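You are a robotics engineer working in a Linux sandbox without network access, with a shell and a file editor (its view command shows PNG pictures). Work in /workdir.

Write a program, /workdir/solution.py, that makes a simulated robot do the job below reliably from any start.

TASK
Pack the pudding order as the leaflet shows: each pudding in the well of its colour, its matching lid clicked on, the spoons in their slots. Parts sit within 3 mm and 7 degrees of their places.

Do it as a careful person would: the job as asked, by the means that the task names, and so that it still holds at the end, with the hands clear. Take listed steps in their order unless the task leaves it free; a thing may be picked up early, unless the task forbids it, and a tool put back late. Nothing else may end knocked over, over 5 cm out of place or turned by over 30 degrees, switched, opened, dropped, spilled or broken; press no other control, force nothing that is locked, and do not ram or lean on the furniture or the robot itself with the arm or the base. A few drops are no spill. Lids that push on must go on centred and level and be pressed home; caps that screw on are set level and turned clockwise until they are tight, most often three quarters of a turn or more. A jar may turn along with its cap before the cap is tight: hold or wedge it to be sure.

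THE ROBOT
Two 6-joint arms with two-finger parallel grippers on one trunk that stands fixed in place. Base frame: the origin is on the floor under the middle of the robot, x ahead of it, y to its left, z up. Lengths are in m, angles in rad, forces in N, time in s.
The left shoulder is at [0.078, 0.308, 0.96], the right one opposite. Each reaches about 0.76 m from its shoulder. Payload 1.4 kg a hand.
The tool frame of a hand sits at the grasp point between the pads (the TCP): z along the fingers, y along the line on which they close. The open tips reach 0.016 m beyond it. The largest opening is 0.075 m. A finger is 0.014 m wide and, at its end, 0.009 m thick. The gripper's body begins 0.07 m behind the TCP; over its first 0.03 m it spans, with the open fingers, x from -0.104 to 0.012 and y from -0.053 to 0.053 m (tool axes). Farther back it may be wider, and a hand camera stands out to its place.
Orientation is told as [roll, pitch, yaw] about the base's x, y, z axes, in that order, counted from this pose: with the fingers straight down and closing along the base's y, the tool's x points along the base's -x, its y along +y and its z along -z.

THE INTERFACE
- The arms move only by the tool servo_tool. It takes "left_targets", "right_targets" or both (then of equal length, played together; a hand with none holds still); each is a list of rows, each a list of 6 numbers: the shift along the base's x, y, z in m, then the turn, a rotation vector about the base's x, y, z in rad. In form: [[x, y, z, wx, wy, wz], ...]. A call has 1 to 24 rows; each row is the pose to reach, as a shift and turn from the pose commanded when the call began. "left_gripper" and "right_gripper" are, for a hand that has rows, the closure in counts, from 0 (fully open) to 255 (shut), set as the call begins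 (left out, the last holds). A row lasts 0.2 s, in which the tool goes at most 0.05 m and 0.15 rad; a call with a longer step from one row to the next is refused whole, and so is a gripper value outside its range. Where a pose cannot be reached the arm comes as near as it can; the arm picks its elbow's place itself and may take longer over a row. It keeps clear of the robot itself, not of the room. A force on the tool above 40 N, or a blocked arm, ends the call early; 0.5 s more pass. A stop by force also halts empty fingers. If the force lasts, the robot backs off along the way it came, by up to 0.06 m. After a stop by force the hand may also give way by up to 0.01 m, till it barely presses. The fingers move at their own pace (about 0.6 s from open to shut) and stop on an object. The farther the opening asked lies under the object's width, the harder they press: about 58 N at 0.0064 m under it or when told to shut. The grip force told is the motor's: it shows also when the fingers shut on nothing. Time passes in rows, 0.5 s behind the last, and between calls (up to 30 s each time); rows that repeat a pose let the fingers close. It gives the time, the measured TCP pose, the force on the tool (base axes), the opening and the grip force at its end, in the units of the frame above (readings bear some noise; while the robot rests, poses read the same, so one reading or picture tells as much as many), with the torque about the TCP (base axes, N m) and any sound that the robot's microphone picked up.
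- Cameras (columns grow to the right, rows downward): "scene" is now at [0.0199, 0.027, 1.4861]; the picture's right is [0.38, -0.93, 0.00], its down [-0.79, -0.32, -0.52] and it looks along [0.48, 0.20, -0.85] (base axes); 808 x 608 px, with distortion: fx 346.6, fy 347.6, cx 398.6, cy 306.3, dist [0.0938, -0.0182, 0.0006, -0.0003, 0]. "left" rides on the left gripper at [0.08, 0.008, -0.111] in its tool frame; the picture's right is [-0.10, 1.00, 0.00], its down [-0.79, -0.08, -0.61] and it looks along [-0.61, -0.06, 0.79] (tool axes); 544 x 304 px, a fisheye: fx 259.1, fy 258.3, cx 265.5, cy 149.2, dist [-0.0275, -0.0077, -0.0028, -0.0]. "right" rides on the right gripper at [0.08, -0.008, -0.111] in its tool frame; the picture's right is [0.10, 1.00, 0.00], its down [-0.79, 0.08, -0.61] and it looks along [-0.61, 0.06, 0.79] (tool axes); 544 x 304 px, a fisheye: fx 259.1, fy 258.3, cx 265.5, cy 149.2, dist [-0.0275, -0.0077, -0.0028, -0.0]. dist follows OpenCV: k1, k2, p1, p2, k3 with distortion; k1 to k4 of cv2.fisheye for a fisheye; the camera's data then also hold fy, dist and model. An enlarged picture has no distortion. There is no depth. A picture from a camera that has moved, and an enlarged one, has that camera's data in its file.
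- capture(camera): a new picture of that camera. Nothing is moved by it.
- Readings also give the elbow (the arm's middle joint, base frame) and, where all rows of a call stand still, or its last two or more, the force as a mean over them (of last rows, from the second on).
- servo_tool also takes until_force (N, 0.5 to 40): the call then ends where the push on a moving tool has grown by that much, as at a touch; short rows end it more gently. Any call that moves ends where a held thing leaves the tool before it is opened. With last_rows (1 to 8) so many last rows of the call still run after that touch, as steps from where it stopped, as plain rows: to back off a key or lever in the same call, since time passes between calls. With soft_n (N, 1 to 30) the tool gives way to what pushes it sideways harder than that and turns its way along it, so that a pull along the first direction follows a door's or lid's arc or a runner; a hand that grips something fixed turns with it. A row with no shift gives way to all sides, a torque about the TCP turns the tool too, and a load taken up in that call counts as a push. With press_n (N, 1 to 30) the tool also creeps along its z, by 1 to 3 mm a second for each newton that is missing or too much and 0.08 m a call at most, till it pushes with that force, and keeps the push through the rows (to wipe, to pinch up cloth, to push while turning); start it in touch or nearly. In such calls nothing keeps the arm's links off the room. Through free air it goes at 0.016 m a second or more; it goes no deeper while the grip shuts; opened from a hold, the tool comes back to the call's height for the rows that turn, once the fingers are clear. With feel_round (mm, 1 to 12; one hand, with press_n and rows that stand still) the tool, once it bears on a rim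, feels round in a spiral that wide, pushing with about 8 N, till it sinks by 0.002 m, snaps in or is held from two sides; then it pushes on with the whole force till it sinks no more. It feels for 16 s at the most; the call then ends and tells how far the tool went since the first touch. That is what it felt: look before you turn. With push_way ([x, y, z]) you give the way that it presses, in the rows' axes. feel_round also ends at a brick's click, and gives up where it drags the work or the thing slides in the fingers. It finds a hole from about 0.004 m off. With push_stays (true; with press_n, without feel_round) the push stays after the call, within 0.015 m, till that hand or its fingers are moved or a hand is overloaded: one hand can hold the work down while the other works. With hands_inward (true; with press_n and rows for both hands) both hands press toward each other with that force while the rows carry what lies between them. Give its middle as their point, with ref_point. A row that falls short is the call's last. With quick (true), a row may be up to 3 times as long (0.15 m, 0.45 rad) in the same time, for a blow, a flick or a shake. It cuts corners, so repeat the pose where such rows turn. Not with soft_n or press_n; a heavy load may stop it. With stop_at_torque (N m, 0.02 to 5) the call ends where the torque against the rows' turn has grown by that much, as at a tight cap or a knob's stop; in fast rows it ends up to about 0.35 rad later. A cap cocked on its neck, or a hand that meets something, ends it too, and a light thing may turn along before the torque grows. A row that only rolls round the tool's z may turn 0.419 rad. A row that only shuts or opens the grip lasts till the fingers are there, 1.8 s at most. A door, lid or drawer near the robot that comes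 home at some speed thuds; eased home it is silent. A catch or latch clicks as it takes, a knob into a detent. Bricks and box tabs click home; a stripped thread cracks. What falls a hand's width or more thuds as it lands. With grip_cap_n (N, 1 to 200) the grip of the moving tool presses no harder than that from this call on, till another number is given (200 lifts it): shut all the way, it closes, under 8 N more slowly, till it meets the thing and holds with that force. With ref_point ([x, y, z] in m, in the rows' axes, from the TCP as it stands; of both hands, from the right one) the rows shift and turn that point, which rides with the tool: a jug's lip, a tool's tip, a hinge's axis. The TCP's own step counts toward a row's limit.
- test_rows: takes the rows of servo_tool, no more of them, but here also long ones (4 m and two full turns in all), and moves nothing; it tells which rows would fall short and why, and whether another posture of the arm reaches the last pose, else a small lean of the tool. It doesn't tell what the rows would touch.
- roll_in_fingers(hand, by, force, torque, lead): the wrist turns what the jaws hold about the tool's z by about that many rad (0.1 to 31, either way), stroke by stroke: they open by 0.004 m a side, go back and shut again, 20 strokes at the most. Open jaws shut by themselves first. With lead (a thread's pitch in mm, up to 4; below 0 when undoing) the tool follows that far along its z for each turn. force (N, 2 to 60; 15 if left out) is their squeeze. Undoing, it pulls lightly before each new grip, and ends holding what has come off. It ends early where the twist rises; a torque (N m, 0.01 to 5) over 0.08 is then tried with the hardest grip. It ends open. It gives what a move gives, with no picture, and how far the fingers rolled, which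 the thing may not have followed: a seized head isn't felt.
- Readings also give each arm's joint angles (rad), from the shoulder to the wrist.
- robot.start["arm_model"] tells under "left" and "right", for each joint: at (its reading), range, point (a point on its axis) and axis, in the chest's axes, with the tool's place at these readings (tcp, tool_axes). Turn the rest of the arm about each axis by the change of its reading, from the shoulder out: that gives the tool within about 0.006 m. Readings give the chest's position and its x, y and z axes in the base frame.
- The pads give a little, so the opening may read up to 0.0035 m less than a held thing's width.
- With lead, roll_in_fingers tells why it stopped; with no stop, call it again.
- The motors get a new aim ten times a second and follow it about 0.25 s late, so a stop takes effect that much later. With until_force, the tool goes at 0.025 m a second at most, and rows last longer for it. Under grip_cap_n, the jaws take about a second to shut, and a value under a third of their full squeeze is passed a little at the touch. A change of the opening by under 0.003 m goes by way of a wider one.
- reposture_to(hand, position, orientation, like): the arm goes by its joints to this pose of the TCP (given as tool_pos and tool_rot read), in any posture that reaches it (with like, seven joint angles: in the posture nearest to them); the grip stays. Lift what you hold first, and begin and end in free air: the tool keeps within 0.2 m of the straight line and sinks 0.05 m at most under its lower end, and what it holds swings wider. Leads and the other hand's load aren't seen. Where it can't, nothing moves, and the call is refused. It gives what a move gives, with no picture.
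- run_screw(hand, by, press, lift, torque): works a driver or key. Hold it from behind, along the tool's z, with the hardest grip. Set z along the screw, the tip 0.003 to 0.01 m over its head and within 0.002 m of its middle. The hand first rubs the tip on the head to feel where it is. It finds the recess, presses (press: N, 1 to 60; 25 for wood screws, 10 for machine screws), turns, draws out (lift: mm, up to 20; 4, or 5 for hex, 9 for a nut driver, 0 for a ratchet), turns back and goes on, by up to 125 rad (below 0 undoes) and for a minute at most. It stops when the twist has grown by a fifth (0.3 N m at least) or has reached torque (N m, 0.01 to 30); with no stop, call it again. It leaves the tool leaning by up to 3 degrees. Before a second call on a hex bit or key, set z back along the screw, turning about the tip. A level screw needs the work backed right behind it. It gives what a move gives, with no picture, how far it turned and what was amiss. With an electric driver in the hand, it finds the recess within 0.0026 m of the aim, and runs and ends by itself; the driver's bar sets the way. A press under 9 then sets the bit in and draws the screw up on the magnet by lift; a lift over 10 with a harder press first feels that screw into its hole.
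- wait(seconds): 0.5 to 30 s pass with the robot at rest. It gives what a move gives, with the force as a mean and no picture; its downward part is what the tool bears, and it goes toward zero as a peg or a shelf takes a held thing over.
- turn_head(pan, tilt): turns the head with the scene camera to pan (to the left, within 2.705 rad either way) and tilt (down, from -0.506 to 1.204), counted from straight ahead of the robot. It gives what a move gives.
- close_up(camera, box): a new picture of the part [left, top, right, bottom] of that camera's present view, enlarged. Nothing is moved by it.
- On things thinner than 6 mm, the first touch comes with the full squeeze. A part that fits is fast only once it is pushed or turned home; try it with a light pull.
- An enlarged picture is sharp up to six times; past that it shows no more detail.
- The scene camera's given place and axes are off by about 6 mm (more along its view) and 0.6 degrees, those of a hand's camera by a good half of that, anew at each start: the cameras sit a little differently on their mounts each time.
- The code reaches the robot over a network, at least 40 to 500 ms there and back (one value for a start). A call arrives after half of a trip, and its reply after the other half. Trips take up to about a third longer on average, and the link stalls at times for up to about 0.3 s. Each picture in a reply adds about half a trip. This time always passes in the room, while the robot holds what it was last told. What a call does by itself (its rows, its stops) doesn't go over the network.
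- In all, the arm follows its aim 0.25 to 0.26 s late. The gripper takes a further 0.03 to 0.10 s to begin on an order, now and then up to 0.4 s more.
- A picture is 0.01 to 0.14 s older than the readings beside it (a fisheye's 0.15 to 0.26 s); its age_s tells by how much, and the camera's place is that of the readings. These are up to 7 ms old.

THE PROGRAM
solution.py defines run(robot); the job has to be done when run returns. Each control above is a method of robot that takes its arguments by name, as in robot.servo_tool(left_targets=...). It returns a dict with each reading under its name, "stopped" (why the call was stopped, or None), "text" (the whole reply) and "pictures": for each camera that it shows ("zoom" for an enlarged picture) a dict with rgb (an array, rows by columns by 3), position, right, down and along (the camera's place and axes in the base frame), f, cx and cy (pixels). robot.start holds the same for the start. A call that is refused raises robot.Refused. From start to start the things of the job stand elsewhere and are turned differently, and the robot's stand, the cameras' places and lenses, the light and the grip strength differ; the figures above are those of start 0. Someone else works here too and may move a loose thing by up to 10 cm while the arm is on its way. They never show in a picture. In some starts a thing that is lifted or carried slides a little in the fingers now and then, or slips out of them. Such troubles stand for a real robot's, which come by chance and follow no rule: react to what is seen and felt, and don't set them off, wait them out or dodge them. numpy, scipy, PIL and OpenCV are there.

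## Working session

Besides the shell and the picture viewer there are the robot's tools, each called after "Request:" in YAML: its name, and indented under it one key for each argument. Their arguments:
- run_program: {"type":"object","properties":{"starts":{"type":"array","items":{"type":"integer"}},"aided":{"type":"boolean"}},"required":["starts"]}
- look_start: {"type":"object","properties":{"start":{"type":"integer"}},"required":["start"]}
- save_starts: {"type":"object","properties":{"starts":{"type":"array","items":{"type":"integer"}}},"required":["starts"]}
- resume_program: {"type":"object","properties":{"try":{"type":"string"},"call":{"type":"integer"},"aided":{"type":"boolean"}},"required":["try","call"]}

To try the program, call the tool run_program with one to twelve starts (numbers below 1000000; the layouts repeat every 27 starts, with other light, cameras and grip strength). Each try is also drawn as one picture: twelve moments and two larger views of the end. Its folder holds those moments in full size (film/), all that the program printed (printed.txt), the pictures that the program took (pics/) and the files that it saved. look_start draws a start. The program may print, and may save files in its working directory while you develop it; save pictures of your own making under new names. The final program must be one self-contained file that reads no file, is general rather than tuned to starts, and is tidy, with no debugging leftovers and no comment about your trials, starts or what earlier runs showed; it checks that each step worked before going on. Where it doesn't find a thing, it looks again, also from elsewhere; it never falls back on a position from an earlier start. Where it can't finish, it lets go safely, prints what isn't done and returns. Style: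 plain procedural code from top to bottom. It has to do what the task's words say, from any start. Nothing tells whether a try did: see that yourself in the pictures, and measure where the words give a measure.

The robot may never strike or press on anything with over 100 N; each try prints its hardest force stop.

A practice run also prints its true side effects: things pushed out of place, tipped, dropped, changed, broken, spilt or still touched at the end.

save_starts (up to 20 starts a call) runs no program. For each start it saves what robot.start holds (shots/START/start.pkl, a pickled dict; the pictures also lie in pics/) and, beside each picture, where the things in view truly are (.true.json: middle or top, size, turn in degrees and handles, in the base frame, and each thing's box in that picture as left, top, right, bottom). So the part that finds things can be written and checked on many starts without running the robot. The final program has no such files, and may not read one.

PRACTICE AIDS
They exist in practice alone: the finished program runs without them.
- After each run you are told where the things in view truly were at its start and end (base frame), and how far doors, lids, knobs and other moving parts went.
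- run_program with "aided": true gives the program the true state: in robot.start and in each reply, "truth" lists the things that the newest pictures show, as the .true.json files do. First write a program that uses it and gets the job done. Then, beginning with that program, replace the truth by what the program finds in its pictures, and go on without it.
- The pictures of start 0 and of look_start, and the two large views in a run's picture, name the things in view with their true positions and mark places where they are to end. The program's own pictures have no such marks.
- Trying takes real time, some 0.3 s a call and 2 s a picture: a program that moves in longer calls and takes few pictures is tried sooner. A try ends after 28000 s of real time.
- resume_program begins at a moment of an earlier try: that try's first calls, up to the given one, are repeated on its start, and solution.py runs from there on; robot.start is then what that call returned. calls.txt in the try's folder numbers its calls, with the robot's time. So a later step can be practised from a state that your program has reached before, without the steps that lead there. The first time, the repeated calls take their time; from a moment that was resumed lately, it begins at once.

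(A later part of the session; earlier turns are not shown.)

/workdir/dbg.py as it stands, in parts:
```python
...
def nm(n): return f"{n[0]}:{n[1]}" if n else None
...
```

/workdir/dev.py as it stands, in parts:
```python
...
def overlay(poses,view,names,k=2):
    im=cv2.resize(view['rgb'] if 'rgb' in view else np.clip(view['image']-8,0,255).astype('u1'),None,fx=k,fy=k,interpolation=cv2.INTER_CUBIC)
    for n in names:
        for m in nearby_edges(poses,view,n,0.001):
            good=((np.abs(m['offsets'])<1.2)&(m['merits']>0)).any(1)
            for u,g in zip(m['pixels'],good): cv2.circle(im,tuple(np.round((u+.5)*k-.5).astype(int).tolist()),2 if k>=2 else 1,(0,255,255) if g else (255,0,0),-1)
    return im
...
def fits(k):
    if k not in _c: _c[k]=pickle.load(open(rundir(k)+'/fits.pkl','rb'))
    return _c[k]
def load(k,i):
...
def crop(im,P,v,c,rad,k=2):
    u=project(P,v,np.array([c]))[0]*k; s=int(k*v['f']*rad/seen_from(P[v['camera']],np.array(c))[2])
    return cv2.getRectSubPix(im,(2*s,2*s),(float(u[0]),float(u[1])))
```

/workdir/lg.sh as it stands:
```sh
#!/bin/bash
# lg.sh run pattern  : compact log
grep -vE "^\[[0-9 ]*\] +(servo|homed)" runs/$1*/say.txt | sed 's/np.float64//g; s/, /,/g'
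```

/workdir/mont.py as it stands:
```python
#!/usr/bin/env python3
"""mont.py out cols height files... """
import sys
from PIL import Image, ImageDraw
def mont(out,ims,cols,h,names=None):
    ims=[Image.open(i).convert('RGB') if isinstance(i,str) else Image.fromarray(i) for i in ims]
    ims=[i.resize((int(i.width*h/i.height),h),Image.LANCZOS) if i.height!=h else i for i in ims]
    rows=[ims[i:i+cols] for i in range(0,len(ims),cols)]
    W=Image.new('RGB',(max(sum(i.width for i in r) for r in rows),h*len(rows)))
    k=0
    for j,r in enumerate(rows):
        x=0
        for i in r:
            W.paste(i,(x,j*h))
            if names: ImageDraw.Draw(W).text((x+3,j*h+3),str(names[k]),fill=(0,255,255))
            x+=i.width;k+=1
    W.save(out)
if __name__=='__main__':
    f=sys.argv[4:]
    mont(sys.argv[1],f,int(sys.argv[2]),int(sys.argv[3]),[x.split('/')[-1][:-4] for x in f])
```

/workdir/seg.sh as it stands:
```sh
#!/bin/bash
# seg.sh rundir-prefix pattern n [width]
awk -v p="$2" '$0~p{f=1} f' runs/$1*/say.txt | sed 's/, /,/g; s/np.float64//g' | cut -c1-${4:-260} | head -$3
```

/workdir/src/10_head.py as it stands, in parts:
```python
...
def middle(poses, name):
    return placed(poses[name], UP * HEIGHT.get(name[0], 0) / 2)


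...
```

```bash
cd /workdir; ./lg.sh 013_start41 | cut -c1-250 | sed -n '1,200p' | grep -v SURVEY | awk 'NR>20' | head -70
```

```text
[81 183] PICK spoon:2 r 20 0.003 spin 44.5 cost 0.1 stand:2 [414.2,-312.5,748.3] real 308
[85 196] LOOK fit54 r spoon:2 ok hand [0.3,-0.6,2.2] [0.4,0.0,-0.0] bias [-3.3,-11.1,-1.6] [-0.3,1.9,1.0]  target [-0.4,0.3,0.1] [0.1,0.4,0.5] fix [0.73,0.9] r/sp2=0.97 r/liber=0.95 s/sp2=0.90 s/liber=0.98
[88 203] PUT spoon:2 r 20 0.003 spin 44.8 cost 0.6 slot:1
[91 208] LOOK fit55 r slot:1 ok hand [-0.3,-1.0,-0.0] [-0.1,-0.0,-0.1] bias [-1.8,-15.7,-4.7] [-1.5,1.8,1.0]  target [0.0,0.0,0.0] [0.0,0.0,0.0] inhand [0.6,-0.4,-0.7] [0.3,-0.4,-0.0] fix [0.96,0.91] r/sp1=1.00 r/sp3=0.88 r/cuman=0.90 r/liman=0.80 r/
[100 221] LOOK fit56 r spoon:2 ok hand [0.0,-0.1,-0.6] [-0.2,-0.0,-0.0] bias [-1.9,-15.9,-5.1] [-1.7,1.8,1.0]  target [0.1,0.4,0.3] [-0.2,0.1,-0.1] fix [0.95,0.91] r/sp1=0.86 r/sp2=1.00 r/sp3=0.98 r/liman=0.91 s/sp0=0.92 s/sp1=0.96 s/sp2=0.82 s/sp3=0
[100 221]  SEAT spoon:2 [0.2,0.6,0.3] 0.2 True
[104 229] PICK cup:matcha l 32 0.053 spin -23.8 cost 0.0 None [478.6,115.2,748.0] real 396
[106 241] MOUNT fit58 left True [2.3,-0.8,-1.1] l/fi('l=1.00 l/fi('l=1.00
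[107 241] LOOK fit59 l cup:matcha ok hand [-2.2,-10.3,8.3] [-0.0,-3.6,-1.4] bias [-2.2,-10.3,8.3] [-0.0,-3.6,-1.4]  target [-0.1,-0.2,0.0] [-0.0,-0.0,0.0] fix [0.89] l/sp1=0.92 l/liman=0.88 l/cumat=0.86 l/cucoc=0.94 l/licoc=0.34
[109 246] LOOK fit60 l cup:matcha ok hand [-1.7,-0.8,-0.5] [-0.1,0.0,-0.1] bias [-3.5,-11.2,7.5] [-0.1,-3.7,-1.6]  target [-1.1,0.6,0.1] [-0.1,-0.1,-0.0] fix [0.98] l/liman=0.94 l/cumat=0.90
[113 254] PUT cup:matcha l 32 0.053 spin -40.5 cost 0.0 well:matcha
[115 257] LOOK fit61 l well:matcha ok hand [-0.3,-2.0,-4.0] [0.5,0.0,0.1] bias [-5.0,-13.5,4.2] [-0.6,-3.4,-1.5]  target [0.0,0.0,0.0] [0.0,0.0,0.0] inhand [-0.3,-0.0,-0.7] [-0.0,0.2,0.0] fix [0.96] l/sp0=0.97 l/sp3=0.93 l/liber=0.91 l/cuman=0.90 l/l
[122 268] LOOK fit62 l cup:matcha ok hand [-0.7,0.1,-0.2] [0.1,-0.0,0.1] bias [-5.7,-13.4,3.9] [-0.5,-3.4,-1.4]  target [-0.2,0.5,0.0] [-0.1,-0.1,-0.0] fix [0.96] l/sp1=1.00 l/sp2=1.00 l/sp3=0.96 l/liber=1.00 l/cuman=1.00 l/cumat=0.97
[122 268]  SEAT cup:matcha [-0.3,0.6,0.0] 0.2 True
[126 275] PICK cup:mango r 50 0.053 spin 16.1 cost 0.4 None [708.6,-113.0,748.0] real 472
[130 288] LOOK fit64 r cup:mango ok hand [-2.1,-1.3,-1.6] [-0.1,0.2,0.1] bias [-2.2,-16.8,-12.7] [-2.3,2.4,0.5]  target [-0.4,-0.1,0.1] [0.0,-0.0,0.0] fix [0.95,0.93] r/cuber=0.90 r/cuman=0.90 s/sp1=0.93 s/sp2=1.00 s/cuman=0.91
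[134 296] PUT cup:mango r 50 0.053 spin 7.6 cost 0.0 well:mango
[137 301] LOOK fit65 r well:mango ok hand [0.5,2.4,0.1] [-0.2,-0.6,0.3] bias [-0.5,-13.1,-9.4] [-2.9,1.7,0.8]  target [0.0,0.0,0.0] [0.0,0.0,0.0] inhand [0.8,0.2,-0.3] [0.2,0.5,-0.3] fix [0.92,0.89] r/sp0=0.99 r/sp3=1.00 r/liber=0.93 r/liman=0.84 r/c
[145 314] LOOK fit66 r cup:mango ok hand [-0.3,0.9,-0.3] [-0.0,0.0,0.1] bias [-1.0,-12.2,-9.8] [-2.9,1.8,0.9]  target [0.4,0.7,0.2] [0.0,-0.1,-0.1] fix [0.95,0.82] r/sp0=0.97 r/sp1=1.00 r/sp2=1.00 r/sp3=0.98 r/cuman=0.95 r/liman=0.89 r/cumat=0.90 s/s
[145 314]  SEAT cup:mango [0.4,0.7,0.2] 0.1 True
[148 321] PICK cup:cocoa l 32 0.053 spin -10.5 cost 0.0 None [617.4,196.3,748.0] real 549
[151 332] LOOK fit68 l cup:cocoa ok hand [1.5,2.8,2.1] [-0.3,0.0,0.0] bias [-1.1,-8.7,7.6] [0.8,-3.3,-1.4]  target [1.1,-1.1,0.0] [0.0,-0.0,0.0] fix [0.0] l/cuber=0.97 l/cucoc=0.93 l/licoc=0.29
[154 339] PUT cup:cocoa l 32 0.053 spin -50.4 cost 0.0 well:cocoa
[156 343] LOOK fit69 l well:cocoa ok hand [-1.8,-2.3,-1.9] [0.4,-0.1,0.1] bias [-6.7,-14.3,4.4] [-1.0,-3.3,-1.4]  target [0.0,0.0,0.0] [0.0,0.0,0.0] inhand [-2.3,-0.0,-1.3] [0.0,-0.4,-0.0] fix [0.94] l/sp1=0.93 l/sp2=1.00 l/cumat=0.93 l/cucoc=0.92
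[163 353] LOOK fit70 l cup:cocoa ok hand [-0.1,-0.1,-0.1] [0.0,0.0,-0.0] bias [-6.7,-14.4,4.2] [-1.0,-3.3,-1.4]  target [0.3,-0.4,0.5] [-0.1,0.1,0.0] fix [0.97] l/cuman=0.98 l/cucoc=0.99
[163 353]  SEAT cup:cocoa [0.4,-0.3,0.5] 0.2 True
[167 361] PICK cup:berry l 72 0.053 spin -19.0 cost 9.3 None [781.9,52.2,748.1] real 614
[171 377] LOOK fit82 l cup:berry ok hand [-8.4,3.7,3.5] [-0.8,-1.1,0.0] bias [-13.8,-7.9,12.4] [0.1,-4.6,-0.1]  target [-0.0,-0.2,0.0] [0.0,0.0,0.0] fix [0.59,0.95] l/cuber=0.90 s/cuber=0.54
[177 387] RAISE the fingers do not get to it
[177 387] SETBACK {'cup:berry': 1}
[181 393] RAISE it is out of reach
[181 393] SETBACK {'cup:berry': 2}
[183 393] RAISE it is out of reach
[183 393] SETBACK {'cup:berry': 3}
[185 393] PICK lid:matcha r 10 0.06 spin -30.8 cost 0.0 None [281.5,-362.6,747.9] real 726
[187 435] LOOK fit116 r lid:matcha ok hand [0.7,1.0,3.3] [0.1,-0.4,-0.0] bias [-4.8,-5.7,0.9] [0.3,2.4,1.4]  target [0.1,-0.5,-0.0] [-0.0,0.0,-0.0] fix [0.59] r/limat=0.93
[190 442] PUT lid:matcha r 10 0.06 spin -33.1 cost 0.2 cup:matcha
[192 446] LOOK fit117 r cup:matcha ok hand [-1.4,0.5,0.6] [-0.2,-0.4,-0.1] bias [-3.5,-14.7,-3.9] [-1.8,2.1,1.2]  target [-0.6,0.3,0.0] [0.3,0.4,0.1] inhand [0.1,0.3,-1.6] [0.1,0.5,-0.0] fix [0.96] r/sp1=1.00 r/liman=0.93 r/cumat=0.94 r/limat=0.95
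[199 456] LOOK fit118 r lid:matcha ok hand [-0.5,0.6,0.2] [-0.0,-0.0,0.1] bias [-3.8,-14.0,-3.6] [-1.8,2.1,1.3]  target [0.9,-0.4,-0.8] [0.3,0.3,-0.0] fix [0.96] r/sp1=0.92 r/sp2=0.80 r/limat=0.95
[199 456]  SEAT lid:matcha [0.9,-0.4,-0.8] 0.2 True
[202 462] PICK lid:mango r 25 0.06 spin 34.5 cost 0.1 None [528.7,22.3,747.2] real 789
[205 477] LOOK fit130 r lid:mango ok hand [-0.2,-2.7,-0.7] [-0.2,0.2,0.0] bias [-0.6,-18.8,-7.7] [-2.5,1.6,1.1]  target [-0.2,0.5,0.0] [0.0,-0.0,-0.0] fix [0.91] r/liman=0.97
[209 485] PUT lid:mango r 25 0.06 spin -7.3 cost 0.1 cup:mango
[211 489] LOOK fit131 r cup:mango ok hand [-0.5,3.8,1.3] [0.1,-0.1,0.3] bias [-3.0,-12.2,-4.5] [-2.2,2.1,1.4]  target [-0.3,0.2,-0.1] [0.2,-0.0,0.0] inhand [0.9,0.4,-0.7] [0.0,0.1,-0.0] fix [0.91] r/sp0=0.98 r/sp1=1.00 r/sp2=1.00 r/limat=0.99 r/liber
[220 501] LOOK fit132 r lid:mango ok hand [-0.1,-0.2,-0.2] [-0.0,0.0,-0.1] bias [-3.4,-12.3,-4.4] [-2.1,2.2,1.3]  target [0.8,-0.1,-0.6] [0.3,-0.2,0.0] fix [0.94] r/sp0=1.00 r/sp2=1.00 r/sp3=1.00 r/limat=1.00 r/liman=0.98
[220 501]  SEAT lid:mango [0.6,-0.1,-0.6] 0.3 True
[223 507] PICK lid:cocoa l 40 0.06 spin -8.4 cost 0.0 None [659.1,211.1,748.0] real 851
[226 517] LOOK fit149 l lid:cocoa ok hand [5.1,-0.2,1.5] [0.1,0.9,-0.2] bias [-13.4,-9.6,3.4] [-0.8,-4.1,0.3]  target [-1.6,0.6,-0.0] [-0.0,0.0,-0.0] fix [0.0] l/cuber=0.96 l/licoc=0.15
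[226 517] RAISE it is not where it was seen
[226 517] SETBACK {'cup:berry': 3,'lid:cocoa': 1}
[229 525] PICK lid:cocoa l 40 0.06 spin -8.4 cost 0.0 None [659.1,211.1,748.0] real 877
[232 536] LOOK fit166 l lid:cocoa ok hand [1.5,0.2,-1.6] [-0.4,-0.1,0.3] bias [-10.8,-12.2,-1.6] [-1.9,-4.3,0.9]  target [1.1,0.2,0.0] [0.0,0.0,0.0] fix [0.0] l/cuber=1.00 l/licoc=0.21
[232 536] RAISE it is not where it was seen
[232 536] SETBACK {'cup:berry': 3,'lid:cocoa': 2}
[235 542] PICK lid:cocoa l 40 0.06 spin -8.4 cost 0.0 None [659.1,211.1,748.0] real 902
[238 553] LOOK fit183 l lid:cocoa ok hand [0.4,4.4,2.4] [0.3,-0.0,-0.0] bias [-8.8,-15.0,-6.3] [-2.7,-4.5,1.5]  target [-0.7,-1.0,-0.0] [0.0,0.0,-0.0] fix [0.0] l/cuber=0.94 l/licoc=0.18
[238 553] RAISE it is not where it was seen
[238 553] SETBACK {'cup:berry': 3,'lid:cocoa': 3}
[241 560] END real 927 cpu 199
```

View /workdir/runs/013_start39/film.png

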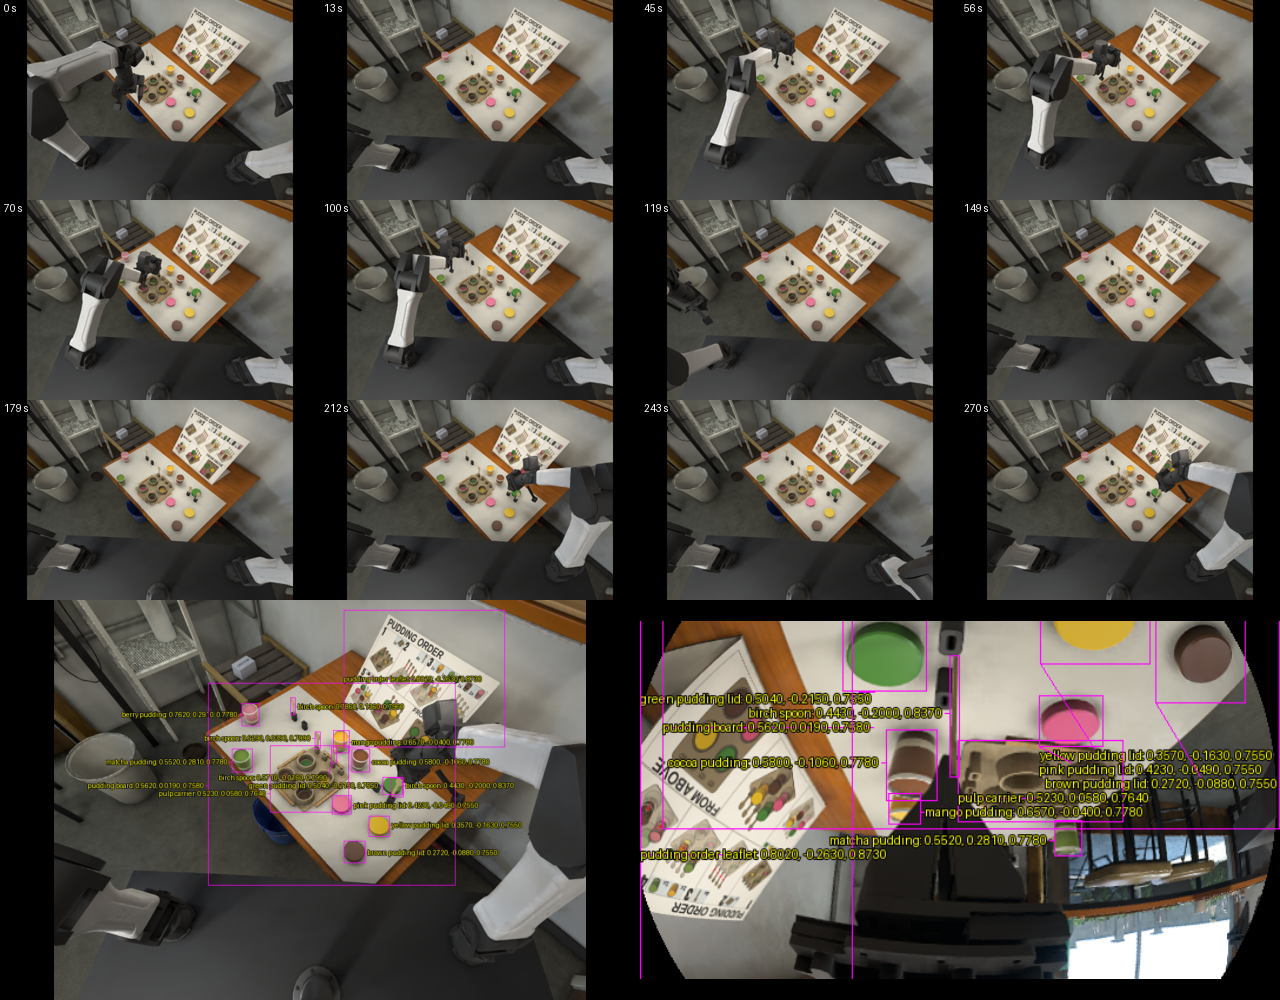

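```bash
cd /workdir && ./seg.sh 013_start39 "PICK spoon:0" 32 330; echo ......; ./seg.sh 013_start39 "PICK spoon:3" 22 330; grep -E "PICK|servo" runs/013_start39/say.txt | grep -A1 "gripper': 255" | cut -c1-200; echo; ./seg.sh 013_start41 "PICK cup:berry" 16 400
```

```text
[36 82] PICK spoon:0 l 78 0.022 spin -23.1 cost 0.4 stand:0 [792.2,131.2,748.2] real 143
[37 100]   servo l 21 cmd [628.3,-330.9,-124.3] [36.4,-69.3,-81.2] miss [-0.3,0.5,2.0] [0.0,0.4,0.3] F [-5.0,0.8,1.1] w 43.7 0.1 {'left_gripper': 105}  
[38 101]   servo l 2 cmd [22.6,-11.9,-4.5] [-0.9,-2.4,-3.4] miss [2.5,-1.0,2.0] [0.1,-0.2,-0.0] F [1.6,0.2,-0.7] w 43.7 0.1   
[40 101] LOOK fit52 l spoon:0 ok hand [0.9,-1.1,0.3] [-0.4,0.1,0.2] bias [4.4,-2.9,-3.1] [-1.8,1.3,0.9]  target [0.1,0.2,0.4] [0.2,-0.0,-0.2] fix [0.78,0.98] l/sp0=0.94 s/sp0=1.00 s/sp1=1.00 s/cuber=0.27
[41 105]   servo l 7 cmd [21.7,-9.0,-36.8] [0.5,-0.2,-0.8] miss [-1.1,0.9,1.4] [-0.2,-0.1,-0.3] F [-8.9,1.3,1.0] w 43.7 0.0   
[42 107]   servo l 2 cmd [1.8,-1.1,-2.4] [0.1,0.0,0.2] miss [0.1,-0.1,-0.2] [-0.1,-0.0,-0.2] F [-9.5,2.1,3.4] w 43.7 0.1   
[42 107]  homed [0.3,-0.2,-0.3] in 1
[43 108]   servo l 1 cmd [0.0,0.0,0.0] [0.0,0.0,0.0] miss [0.1,-0.2,1.5] [0.2,-0.3,-0.2] F [-1.2,0.7,0.4] w 18.5 56.0 {'left_gripper': 255}  
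[44 110]   servo l 5 cmd [-0.1,0.0,48.0] [0.0,-0.0,-0.0] miss [-5.0,1.8,-43.6] [0.5,4.1,2.5] F [-9.6,2.6,0.9] w 15.6 55.2   
[44 110] PUT spoon:0 l 78 0.022 spin -22.1 cost 2.2 slot:3
[45 111]   servo l 21 cmd [-237.6,-185.9,47.1] [-1.1,-4.0,-1.1] miss [232.9,183.7,-41.2] [0.6,5.9,-0.6] F [-3.8,0.8,1.1] w 0.0 43.3  stopped in row 1 (left hand): the held thing left the tool; the commanded pose is now the measured one {'stopped in row 1 (left hand)': 'the held thing left the tool; the commanded pose is now the 
[45 111] RAISE the left arm was stopped: stopped in row 1 (left hand): the held thing left the tool; the commanded pose is now the measured one
[46 113]   wait 0.0 74.9 None
[46 113] SETBACK {'spoon:0': 1}
[47 118]   servo l 21 cmd [-519.1,275.9,120.8] [-14.3,55.5,69.7] miss [-3.9,2.0,-6.2] [0.4,0.1,0.0] F [-0.7,-0.5,-1.7] w 0.0 43.7   
[48 121]   servo l 6 cmd [-146.6,77.8,23.8] [-13.2,7.0,21.0] miss [3.5,-3.4,1.1] [0.1,-0.2,-0.1] F [-0.5,-2.4,-2.7] w 0.0 43.3   
[50 121] SURVEY fit53 fits 10 carrier 0.96 s/sp0=0.35 s/sp1=0.99 s/sp2=0.99 s/sp3=0.99 s/licoc=0.96 s/cumat=0.95 s/liman=0.94 s/limat=0.95 s/liber=0.95 s/cucoc=0.91 s/cuber=0.99 unconfirmed ['spoon:0'] new {}
[50 121] PICK spoon:0 l 70 0.022 spin -0.0 cost 0.3 None [779.3,131.3,748.0] real 202
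[51 139]   servo l 21 cmd [628.3,-351.3,-113.0] [42.5,-54.9,-65.3] miss [-0.9,4.6,0.0] [-0.3,0.1,0.4] F [-2.1,-0.2,1.2] w 44.3 0.0 {'left_gripper': 105}  
[52 140]   servo l 1 cmd [8.0,-4.5,-1.4] [0.0,-0.8,-0.9] miss [0.1,-2.8,1.0] [-0.2,-0.1,-0.1] F [-6.9,2.2,1.1] w 44.3 0.0   
[54 140] LOOK fit65 l spoon:0 ok hand [0.2,-0.0,0.1] [-0.2,-0.0,-0.2] bias [4.7,-2.6,-2.9] [-1.8,0.6,0.9]  target [4.5,4.4,0.1] [-0.0,-0.0,-0.0] fix [0.93,0.99] l/sp0=0.21 s/sp0=0.26 s/sp1=0.96 s/cuber=0.03
[54 140] RAISE it is not where it was seen
[54 140] SETBACK {'spoon:0': 2}
[55 149]   servo l 21 cmd [-627.8,348.9,117.3] [-41.8,55.5,65.1] miss [1.4,-0.3,-3.2] [0.2,-0.0,-0.1] F [0.1,-2.1,-1.3] w 44.3 0.1   
[56 150]   servo l 1 cmd [-8.1,4.5,1.5] [-0.8,0.2,0.9] miss [-0.3,-0.5,-0.8] [0.0,-0.1,-0.3] F [-0.3,-3.5,-1.8] w 44.3 0.0   
[58 150] SURVEY fit66 fits 5 carrier 0.96 s/sp0=0.35 s/sp1=0.99 s/sp2=0.99 s/sp3=0.99 s/licoc=0.95 s/cumat=0.95 s/liman=0.95 s/limat=0.93 s/liber=0.95 s/cucoc=0.91 s/cuber=0.98 unconfirmed ['spoon:0'] new {'cup:mango': [668.9,-44.9]}
[58 150] PICK spoon:0 l 70 0.022 spin -0.0 cost 0.3 None [779.3,131.3,748.0] real 247
[59 169]   servo l 21 cmd [627.0,-350.6,-115.2] [42.7,-54.7,-64.9] miss [-0.5,3.8,3.3] [-0.3,0.1,0.6] F [-7.2,2.8,-0.7] w 44.3 0.0 {'left_gripper': 105}  
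[60 171]   servo l 1 cmd [8.0,-4.5,-1.5] [0.0,-0.8,-0.9] miss [-0.2,-1.9,-0.4] [-0.2,-0.1,-0.0] F [-6.2,2.1,1.1] w 44.3 0.0   
[62 171] LOOK fit73 l spoon:0 ok hand [-0.1,0.1,0.5] [0.0,-0.1,-0.1] bias [4.6,-2.5,-2.3] [-1.8,0.5,0.8]  target [4.3,6.2,0.0] [0.0,0.0,-0.0] fix [0.91,0.97] l/sp0=0.21 s/sp0=0.30 s/sp1=0.96 s/cuber=0.03
[62 171] RAISE it is not where it was seen
[62 171] SETBACK {'spoon:0': 3}
......
[93 244] PICK spoon:3 r 30 0.003 spin 45.1 cost 0.1 stand:3 [452.8,-209.7,748.3] real 409
[94 257]   servo r 21 cmd [337.7,279.4,-103.7] [-9.5,-30.7,118.1] miss [-1.8,-3.2,-0.1] [-0.2,-0.1,-0.3] F [-2.1,-0.5,-0.7] w 25.1 0.0 {'right_gripper': 170}  
[95 259]   servo r 3 cmd [0.1,0.0,-12.0] [-0.0,-0.0,-0.0] miss [3.0,0.7,3.3] [-0.0,-0.4,0.0] F [0.4,-0.2,0.9] w 25.1 0.0   
[97 259] LOOK fit81 r spoon:3 ok hand [-1.0,-0.8,3.1] [0.2,0.2,0.0] bias [5.6,-10.0,-4.2] [-2.5,1.4,0.3]  target [-0.6,-0.1,0.4] [-0.1,0.6,-0.5] fix [0.97,0.76] r/sp3=0.97 r/limat=0.98 r/liber=0.91 r/cucoc=0.93 s/sp3=0.94 s/liman=0.96 s/limat=0.89 s/cucoc=0.95
[98 264]   servo r 8 cmd [0.6,3.3,-49.2] [-0.3,1.0,-0.4] miss [-0.1,1.2,-1.1] [0.3,-0.2,0.6] F [2.1,-0.9,0.9] w 25.1 0.0   
[98 264]  homed [0.1,-1.2,-0.9] in 0
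[99 265]   servo r 1 cmd [0.0,0.0,0.0] [0.0,0.0,0.0] miss [-0.3,-0.7,-0.6] [-0.2,0.2,-0.1] F [0.1,-0.3,0.3] w 1.8 56.1 {'right_gripper': 255}  
[100 267]   servo r 5 cmd [-0.4,-0.0,48.0] [-0.0,-0.0,0.0] miss [-0.9,0.7,-4.4] [-0.4,0.5,-0.2] F [1.0,-0.3,-1.6] w 0.0 40.9   
[100 267] RAISE it has slipped out of the fingers
[101 269]   wait 44.3 0.0 None
[101 269] SETBACK {'spoon:0': 3,'spoon:3': 1}
[102 270]   servo r 21 cmd [-309.0,-260.2,103.7] [5.5,27.1,-108.4] miss [309.2,259.7,-103.4] [-5.5,-27.1,108.4] F [-0.4,0.2,0.6] w 0.0 41.1  stopped in row 1 (right hand): the held thing left the tool; the commanded pose is now the measured one {'stopped in row 1 (right hand)': 'the held thing left the tool; the commanded pose i
[102 270] RAISE the right arm was stopped: stopped in row 1 (right hand): the held thing left the tool; the commanded pose is now the measured one
[102 270] Traceback (most recent call last):
  File "solution.py",line 1470,in guarded
    try: old(Spy(robot))
         ~~~^^^^^^^^^^^^
  File "solution.py",line 1385,in run
    park(robot,world,arm)
    ~~~~^^^^^^^^^^^^^^^^^^^
  File "solution.py",line 1177,in park
    travel(robot,world,arm,spot)
[16 50]   servo l 1 cmd [0.0, 0.0, 0.0] [0.0, 0.0, 0.0] miss [0.3, 0.2, -0.8] [-0.2, 0.0, -0.4] F [-1.6, 0.1, 0.8] w 18.8 56.6 {'left_gripper': 255}  
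[17 52]   servo l 5 cmd [-0.1, 0.1, 48.0] [0.0, -0.0, -0.0] miss [-1.3, 1.6, -13.3] [0.3, 0.8, -0.1] F [-3.4, 0.5, -1.3] w 18.8 56.1   
--
[43 108]   servo l 1 cmd [0.0, 0.0, 0.0] [0.0, 0.0, 0.0] miss [0.1, -0.2, 1.5] [0.2, -0.3, -0.2] F [-1.2, 0.7, 0.4] w 18.5 56.0 {'left_gripper': 255}  
[44 110]   servo l 5 cmd [-0.1, 0.0, 48.0] [0.0, -0.0, -0.0] miss [-5.0, 1.8, -43.6] [0.5, 4.1, 2.5] F [-9.6, 2.6, 0.9] w 15.6 55.2   
--
[75 213]   servo r 1 cmd [0.0, 0.0, 0.0] [0.0, 0.0, 0.0] miss [-0.1, 0.3, 0.2] [0.3, -0.2, 0.3] F [-0.1, -0.4, 0.7] w 1.3 56.4 {'right_gripper': 255}  
[76 215]   servo r 5 cmd [-0.2, -0.0, 48.1] [0.0, 0.0, 0.0] miss [-3.6, -2.3, -7.3] [-0.3, 0.8, 0.1] F [0.5, -0.1, -0.9] w 1.3 56.2   
--
[99 265]   servo r 1 cmd [0.0, 0.0, 0.0] [0.0, 0.0, 0.0] miss [-0.3, -0.7, -0.6] [-0.2, 0.2, -0.1] F [0.1, -0.3, 0.3] w 1.8 56.1 {'right_gripper': 255}  
[100 267]   servo r 5 cmd [-0.4, -0.0, 48.0] [-0.0, -0.0, 0.0] miss [-0.9, 0.7, -4.4] [-0.4, 0.5, -0.2] F [1.0, -0.3, -1.6] w 0.0 40.9   

[167 361] PICK cup:berry l 72 0.053 spin -19.0 cost 9.3 None [781.9,52.2,748.1] real 614
[168 376]   servo l 21 cmd [601.9,-393.6,-151.4] [35.8,-62.4,-79.7] miss [-2.8,0.9,2.1] [-0.5,0.4,0.3] F [-7.1,2.6,1.1] w 74.7 0.1 {'left_gripper': 0}  
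[169 377]   servo l 2 cmd [22.1,-14.6,-5.5] [-0.8,-2.2,-3.3] miss [1.9,0.1,1.2] [-0.2,-0.3,-0.0] F [-4.4,1.9,0.7] w 74.7 0.1   
[171 377] LOOK fit82 l cup:berry ok hand [-8.4,3.7,3.5] [-0.8,-1.1,0.0] bias [-13.8,-7.9,12.4] [0.1,-4.6,-0.1]  target [-0.0,-0.2,0.0] [0.0,0.0,0.0] fix [0.59,0.95] l/cuber=0.90 s/cuber=0.54
[172 381]   servo l 8 cmd [23.9,-10.1,-41.3] [1.2,1.0,-0.5] miss [-6.9,4.4,-26.5] [1.2,2.8,-0.1] F [-0.2,-0.9,-0.1] w 74.7 0.0   
[173 382]   servo l 2 cmd [5.2,-2.5,8.2] [-0.3,-0.7,0.0] miss [5.9,-2.6,27.7] [-1.1,-3.8,-0.2] F [1.0,-1.0,-2.3] w 74.7 0.0   {'left hand out of reach,approached as far as the arm can': 'row 1 (row 1: the arm is stretched; short by 0.009 m and 0.017 rad)'}
[174 383]   servo l 2 cmd [4.7,-2.2,-8.6] [0.1,1.0,0.1] miss [-8.8,4.1,-4.9] [0.4,0.6,-0.1] F [-2.8,1.1,0.7] w 74.7 0.1   {'left hand out of reach,approached as far as the arm can': 'row 1 (row 1: the arm is stretched; short by 0.009 m and 0.017 rad)'}
[175 384]   servo l 2 cmd [7.8,-3.7,2.0] [-0.2,0.0,0.1] miss [-7.6,3.6,-1.6] [0.2,-0.0,-0.1] F [-2.0,1.2,0.3] w 74.7 0.0   {'left hand out of reach,approached as far as the arm can': 'row 1 (row 1: the arm is stretched; short by 0.009 m and 0.0 rad)'}
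[175 384]  homed [9.6,-4.5,2.1] in 3
[176 385]   servo l 1 cmd [0.0,0.0,0.0] [0.0,0.0,0.0] miss [-0.1,-0.2,-0.7] [-0.1,0.1,-0.2] F [1.1,0.5,1.1] w 64.4 0.1 {'left_gripper': 34}  
[177 387]   servo l 5 cmd [-27.9,9.4,40.5] [0.0,0.0,-0.0] miss [0.7,-0.4,8.6] [-0.4,-1.4,-0.0] F [-0.8,0.8,1.1] w 64.4 0.0   
[177 387] RAISE the fingers do not get to it
[177 387] SETBACK {'cup:berry': 1}
[178 392]   servo l 21 cmd [-597.2,391.1,142.2] [-32.9,64.9,80.5] miss [-1.4,-2.4,-7.1] [-0.6,1.2,-0.4] F [1.4,1.2,0.3] w 64.4 0.0   
[179 393]   servo l 2 cmd [-20.4,14.2,5.1] [-2.4,0.5,3.3] miss [0.8,0.1,0.5] [-0.0,-0.2,0.1] F [0.1,-1.4,-1.5] w 64.4 0.0   
[181 393] SURVEY fit83 fits 11 carrier 0.92 s/sp0=0.95 s/sp1=1.00 s/sp2=0.96 s/sp3=0.96 s/cuber=0.96 s/limat=0.93 s/liber=0.93 s/cuman=0.97 s/liman=0.87 s/cumat=0.95 s/cucoc=0.94 s/licoc=0.21 unconfirmed ['lid:cocoa'] new {}
```

```bash
cd /workdir && export OMP_NUM_THREADS=1 OPENBLAS_NUM_THREADS=1; grep SURVEY runs/013_start41/say.txt | head -2 | cut -c1-600; grep SURVEY runs/013_start39/say.txt | head -3| cut -c1-600; ls runs/013_start39/film; head -12 runs/013_start39/calls.txt | cut -c1-200; python3 - <<'E'
from dev import *
ims=[]
for k,i in (('13.41',None),('13.39',None)):
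    F=fits(k); j=[n for n,r in enumerate(F) if len(r['views'])==2 and r['views'][0]['camera'][1]=='scene'][1]
    r=load(k,j); ims+=[overlay(r['out'],v,r['names'],1) for v in r['views']]
mont('tmp/a.png',ims,2,640,['41','41','39','39'])
E
```

```text
[6 7] SURVEY fit2 fits 38 carrier 0.92 s/sp0=0.99 s/sp1=0.98 s/sp2=0.99 s/sp3=0.97 unconfirmed [] new {'cup:mango': [710.5, -111.8], 'cup:berry': [783.1, 53.3], 'lid:matcha': [284.6, -363.4], 'lid:mango': [531.2, 22.6], 'lid:berry': [543.1, -287.6], 'cup:matcha': [479.1, 115.7], 'cup:cocoa': [618.8, 196.6], 'lid:cocoa': [660.9, 211.8]}
[34 79] SURVEY fit45 fits 1 carrier 0.92 s/sp0=1.00 s/sp1=1.00 s/sp2=0.97 s/sp3=0.96 s/cuber=0.97 s/limat=0.96 s/liber=0.93 s/cuman=0.88 s/liman=0.85 s/cumat=0.96 s/cucoc=0.92 s/licoc=0.74 unconfirmed [] new {}
[6 7] SURVEY fit2 fits 34 carrier 0.96 s/sp0=0.99 s/sp1=0.99 s/sp2=0.98 s/sp3=0.97 unconfirmed [] new {'cup:matcha': [561.3, 277.3], 'cup:cocoa': [589.0, -110.9], 'lid:matcha': [512.4, -220.0], 'lid:mango': [365.0, -167.6], 'lid:berry': [431.4, -54.1], 'lid:cocoa': [280.5, -92.9], 'cup:berry': [770.0, 286.1]}
[36 82] SURVEY fit42 fits 10 carrier 0.96 s/sp0=0.99 s/sp1=0.99 s/sp2=0.99 s/sp3=0.97 s/licoc=0.97 s/cumat=0.94 s/liman=0.95 s/limat=0.95 s/liber=0.95 s/cucoc=0.92 s/cuber=0.97 unconfirmed [] new {}
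[50 121] SURVEY fit53 fits 10 carrier 0.96 s/sp0=0.35 s/sp1=0.99 s/sp2=0.99 s/sp3=0.99 s/licoc=0.96 s/cumat=0.95 s/liman=0.94 s/limat=0.95 s/liber=0.95 s/cucoc=0.91 s/cuber=0.99 unconfirmed ['spoon:0'] new {}
00_0s.png
01_13s.png
02_45s.png
03_56s.png
04_70s.png
05_100s.png
06_119s.png
07_149s.png
08_179s.png
09_212s.png
10_243s.png
11_270s.png
1 3.4 s servo_tool
2 6.9 s servo_tool
3 7.3 s close_up
4 9.9 s close_up
5 11.6 s close_up
6 12.2 s close_up
7 36.5 s servo_tool
8 37.8 s servo_tool
9 38.2 s close_up
10 39.0 s close_up
11 39.6 s close_up
12 44.4 s servo_tool
```

View /workdir/tmp/a.png

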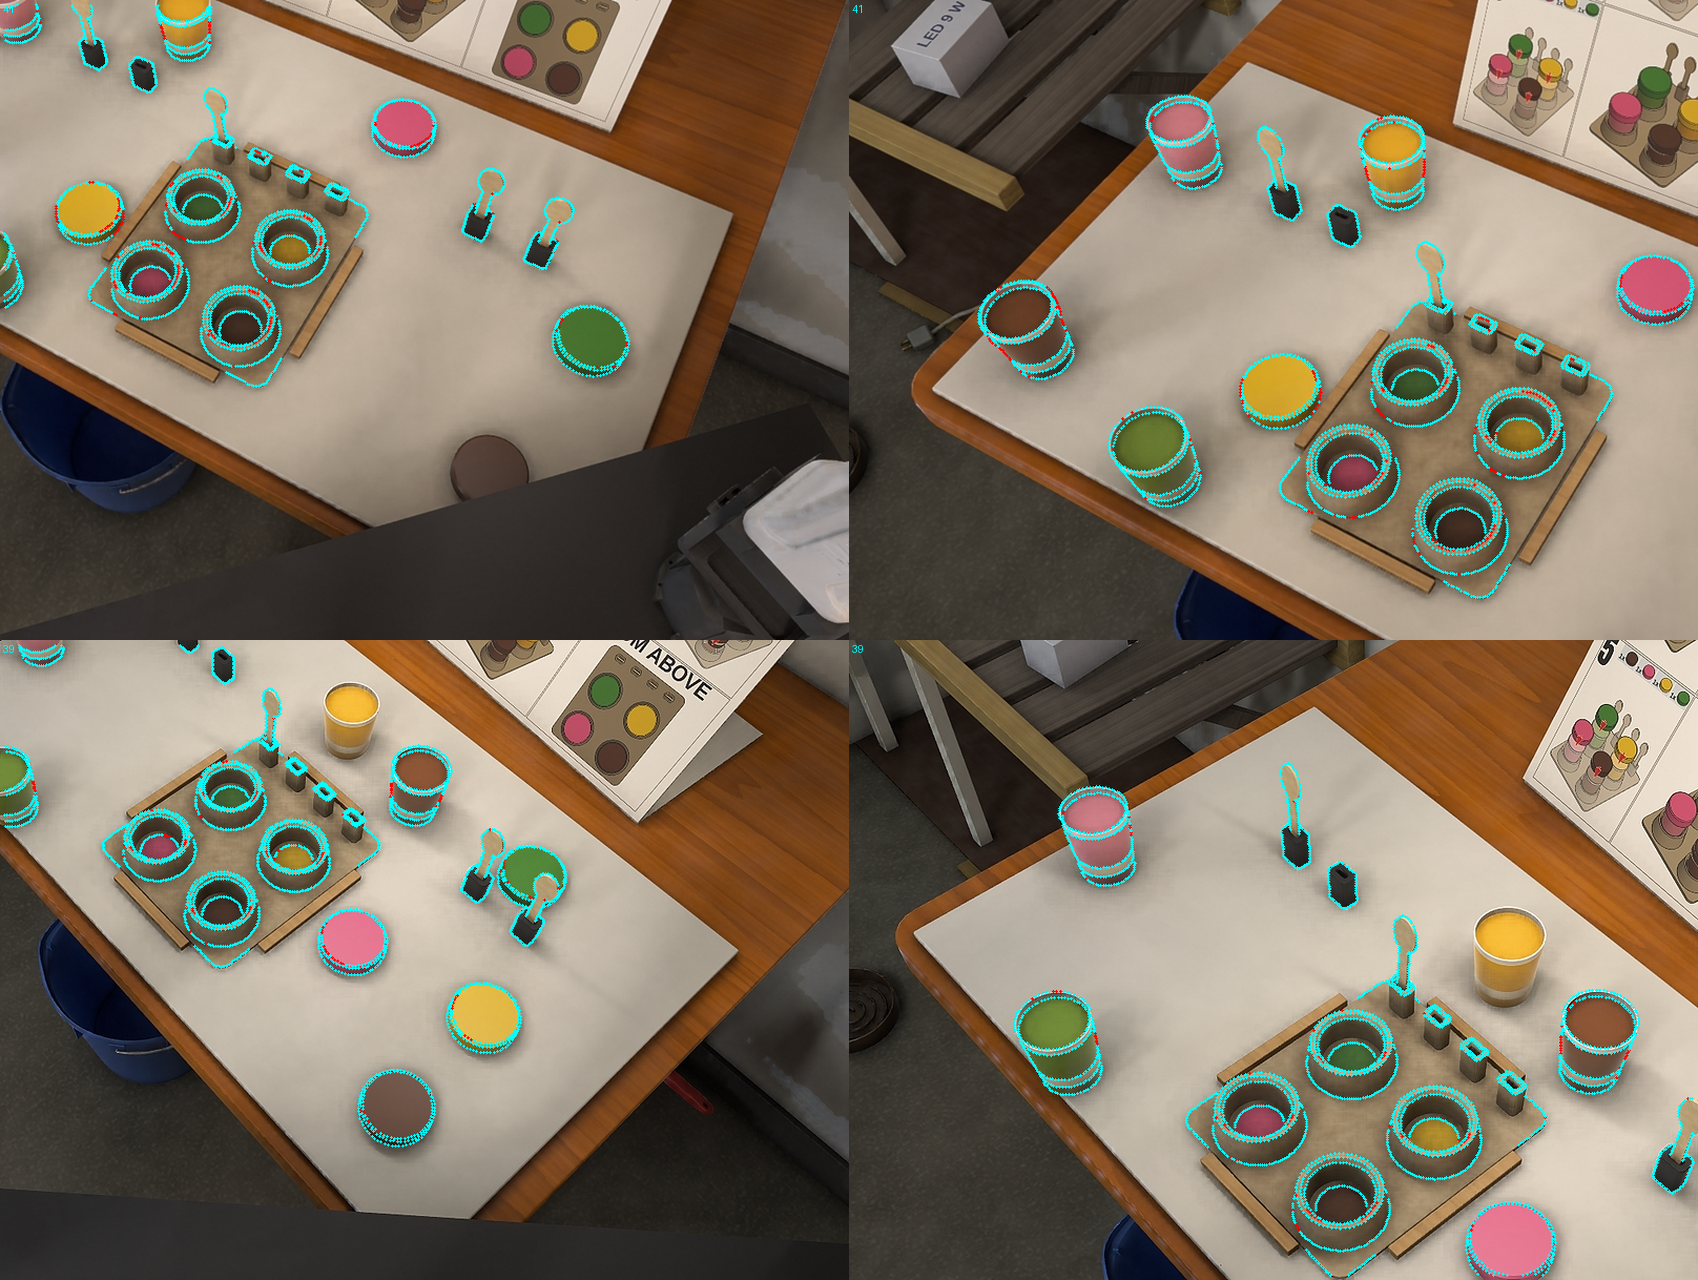

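```bash
cd /workdir && export OMP_NUM_THREADS=1 OPENBLAS_NUM_THREADS=1; python3 - <<'E'
from dev import *
F=fits('13.39'); ims=[];nm=[]
for i,r in enumerate(F[:37]):
    if len(r['names'])==1:
        n=r['names'][0]; s=r['support']['scene',n]
        if n[1]=='mango':
            print(i,n,r['views'][0]['id'],np.round(r['poses'][n][:2,3],3),np.round(r['out'][n][:2,3],3),s)
            if n[0]=='cup' and abs(r['out'][n][0,3]-.66)<.04:
                q=load('13.39',i); ims.append(crop(overlay(q['out'],q['views'][0],[n],4),q['out'],q['views'][0],middle(q['out'],n),0.07,4)); nm.append(str(i))
im=cv2.imread('runs/013_start39/film/11_270s.png')[...,::-1]; print(im.shape)
f=cv2.imread('runs/013_start39/film.png')[...,::-1]; ims.append(f[620:820,860:1060].copy()); nm.append('end')
mont('tmp/a.png',ims,3,500,nm)
E
```

```text
5 ('cup', 'mango') 3 [ 0.588 -0.263] [ 0.606 -0.275] [254.  99.]
6 ('cup', 'mango') 3 [ 0.672 -0.179] [ 0.694 -0.201] [251.  91.]
7 ('cup', 'mango') 3 [ 0.704 -0.148] [ 0.717 -0.152] [251.  94.]
8 ('cup', 'mango') 3 [ 0.735 -0.116] [ 0.741 -0.14 ] [204.  74.]
9 ('cup', 'mango') 3 [ 0.346 -0.157] [ 0.342 -0.156] [252. 117.]
18 ('lid', 'mango') 3 [ 0.614 -0.275] [ 0.623 -0.269] [171.  90.]
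19 ('lid', 'mango') 3 [ 0.702 -0.188] [ 0.709 -0.169] [172.  78.]
20 ('lid', 'mango') 3 [ 0.735 -0.155] [ 0.744 -0.14 ] [171.  76.]
21 ('lid', 'mango') 3 [ 0.768 -0.122] [ 0.75  -0.135] [171.  89.]
22 ('lid', 'mango') 3 [ 0.36  -0.165] [ 0.365 -0.168] [170. 161.]
29 ('cup', 'mango') 4 [ 0.689 -0.163] [ 0.691 -0.169] [194.  42.]
30 ('cup', 'mango') 4 [ 0.72  -0.131] [ 0.735 -0.145] [251.  68.]
31 ('cup', 'mango') 4 [ 0.752 -0.1  ] [ 0.761 -0.099] [254.  60.]
32 ('cup', 'mango') 4 [ 0.783 -0.068] [ 0.796 -0.074] [251.  72.]
33 ('cup', 'mango') 4 [ 0.815 -0.037] [ 0.828 -0.031] [254.  73.]
(400, 640, 3)
```

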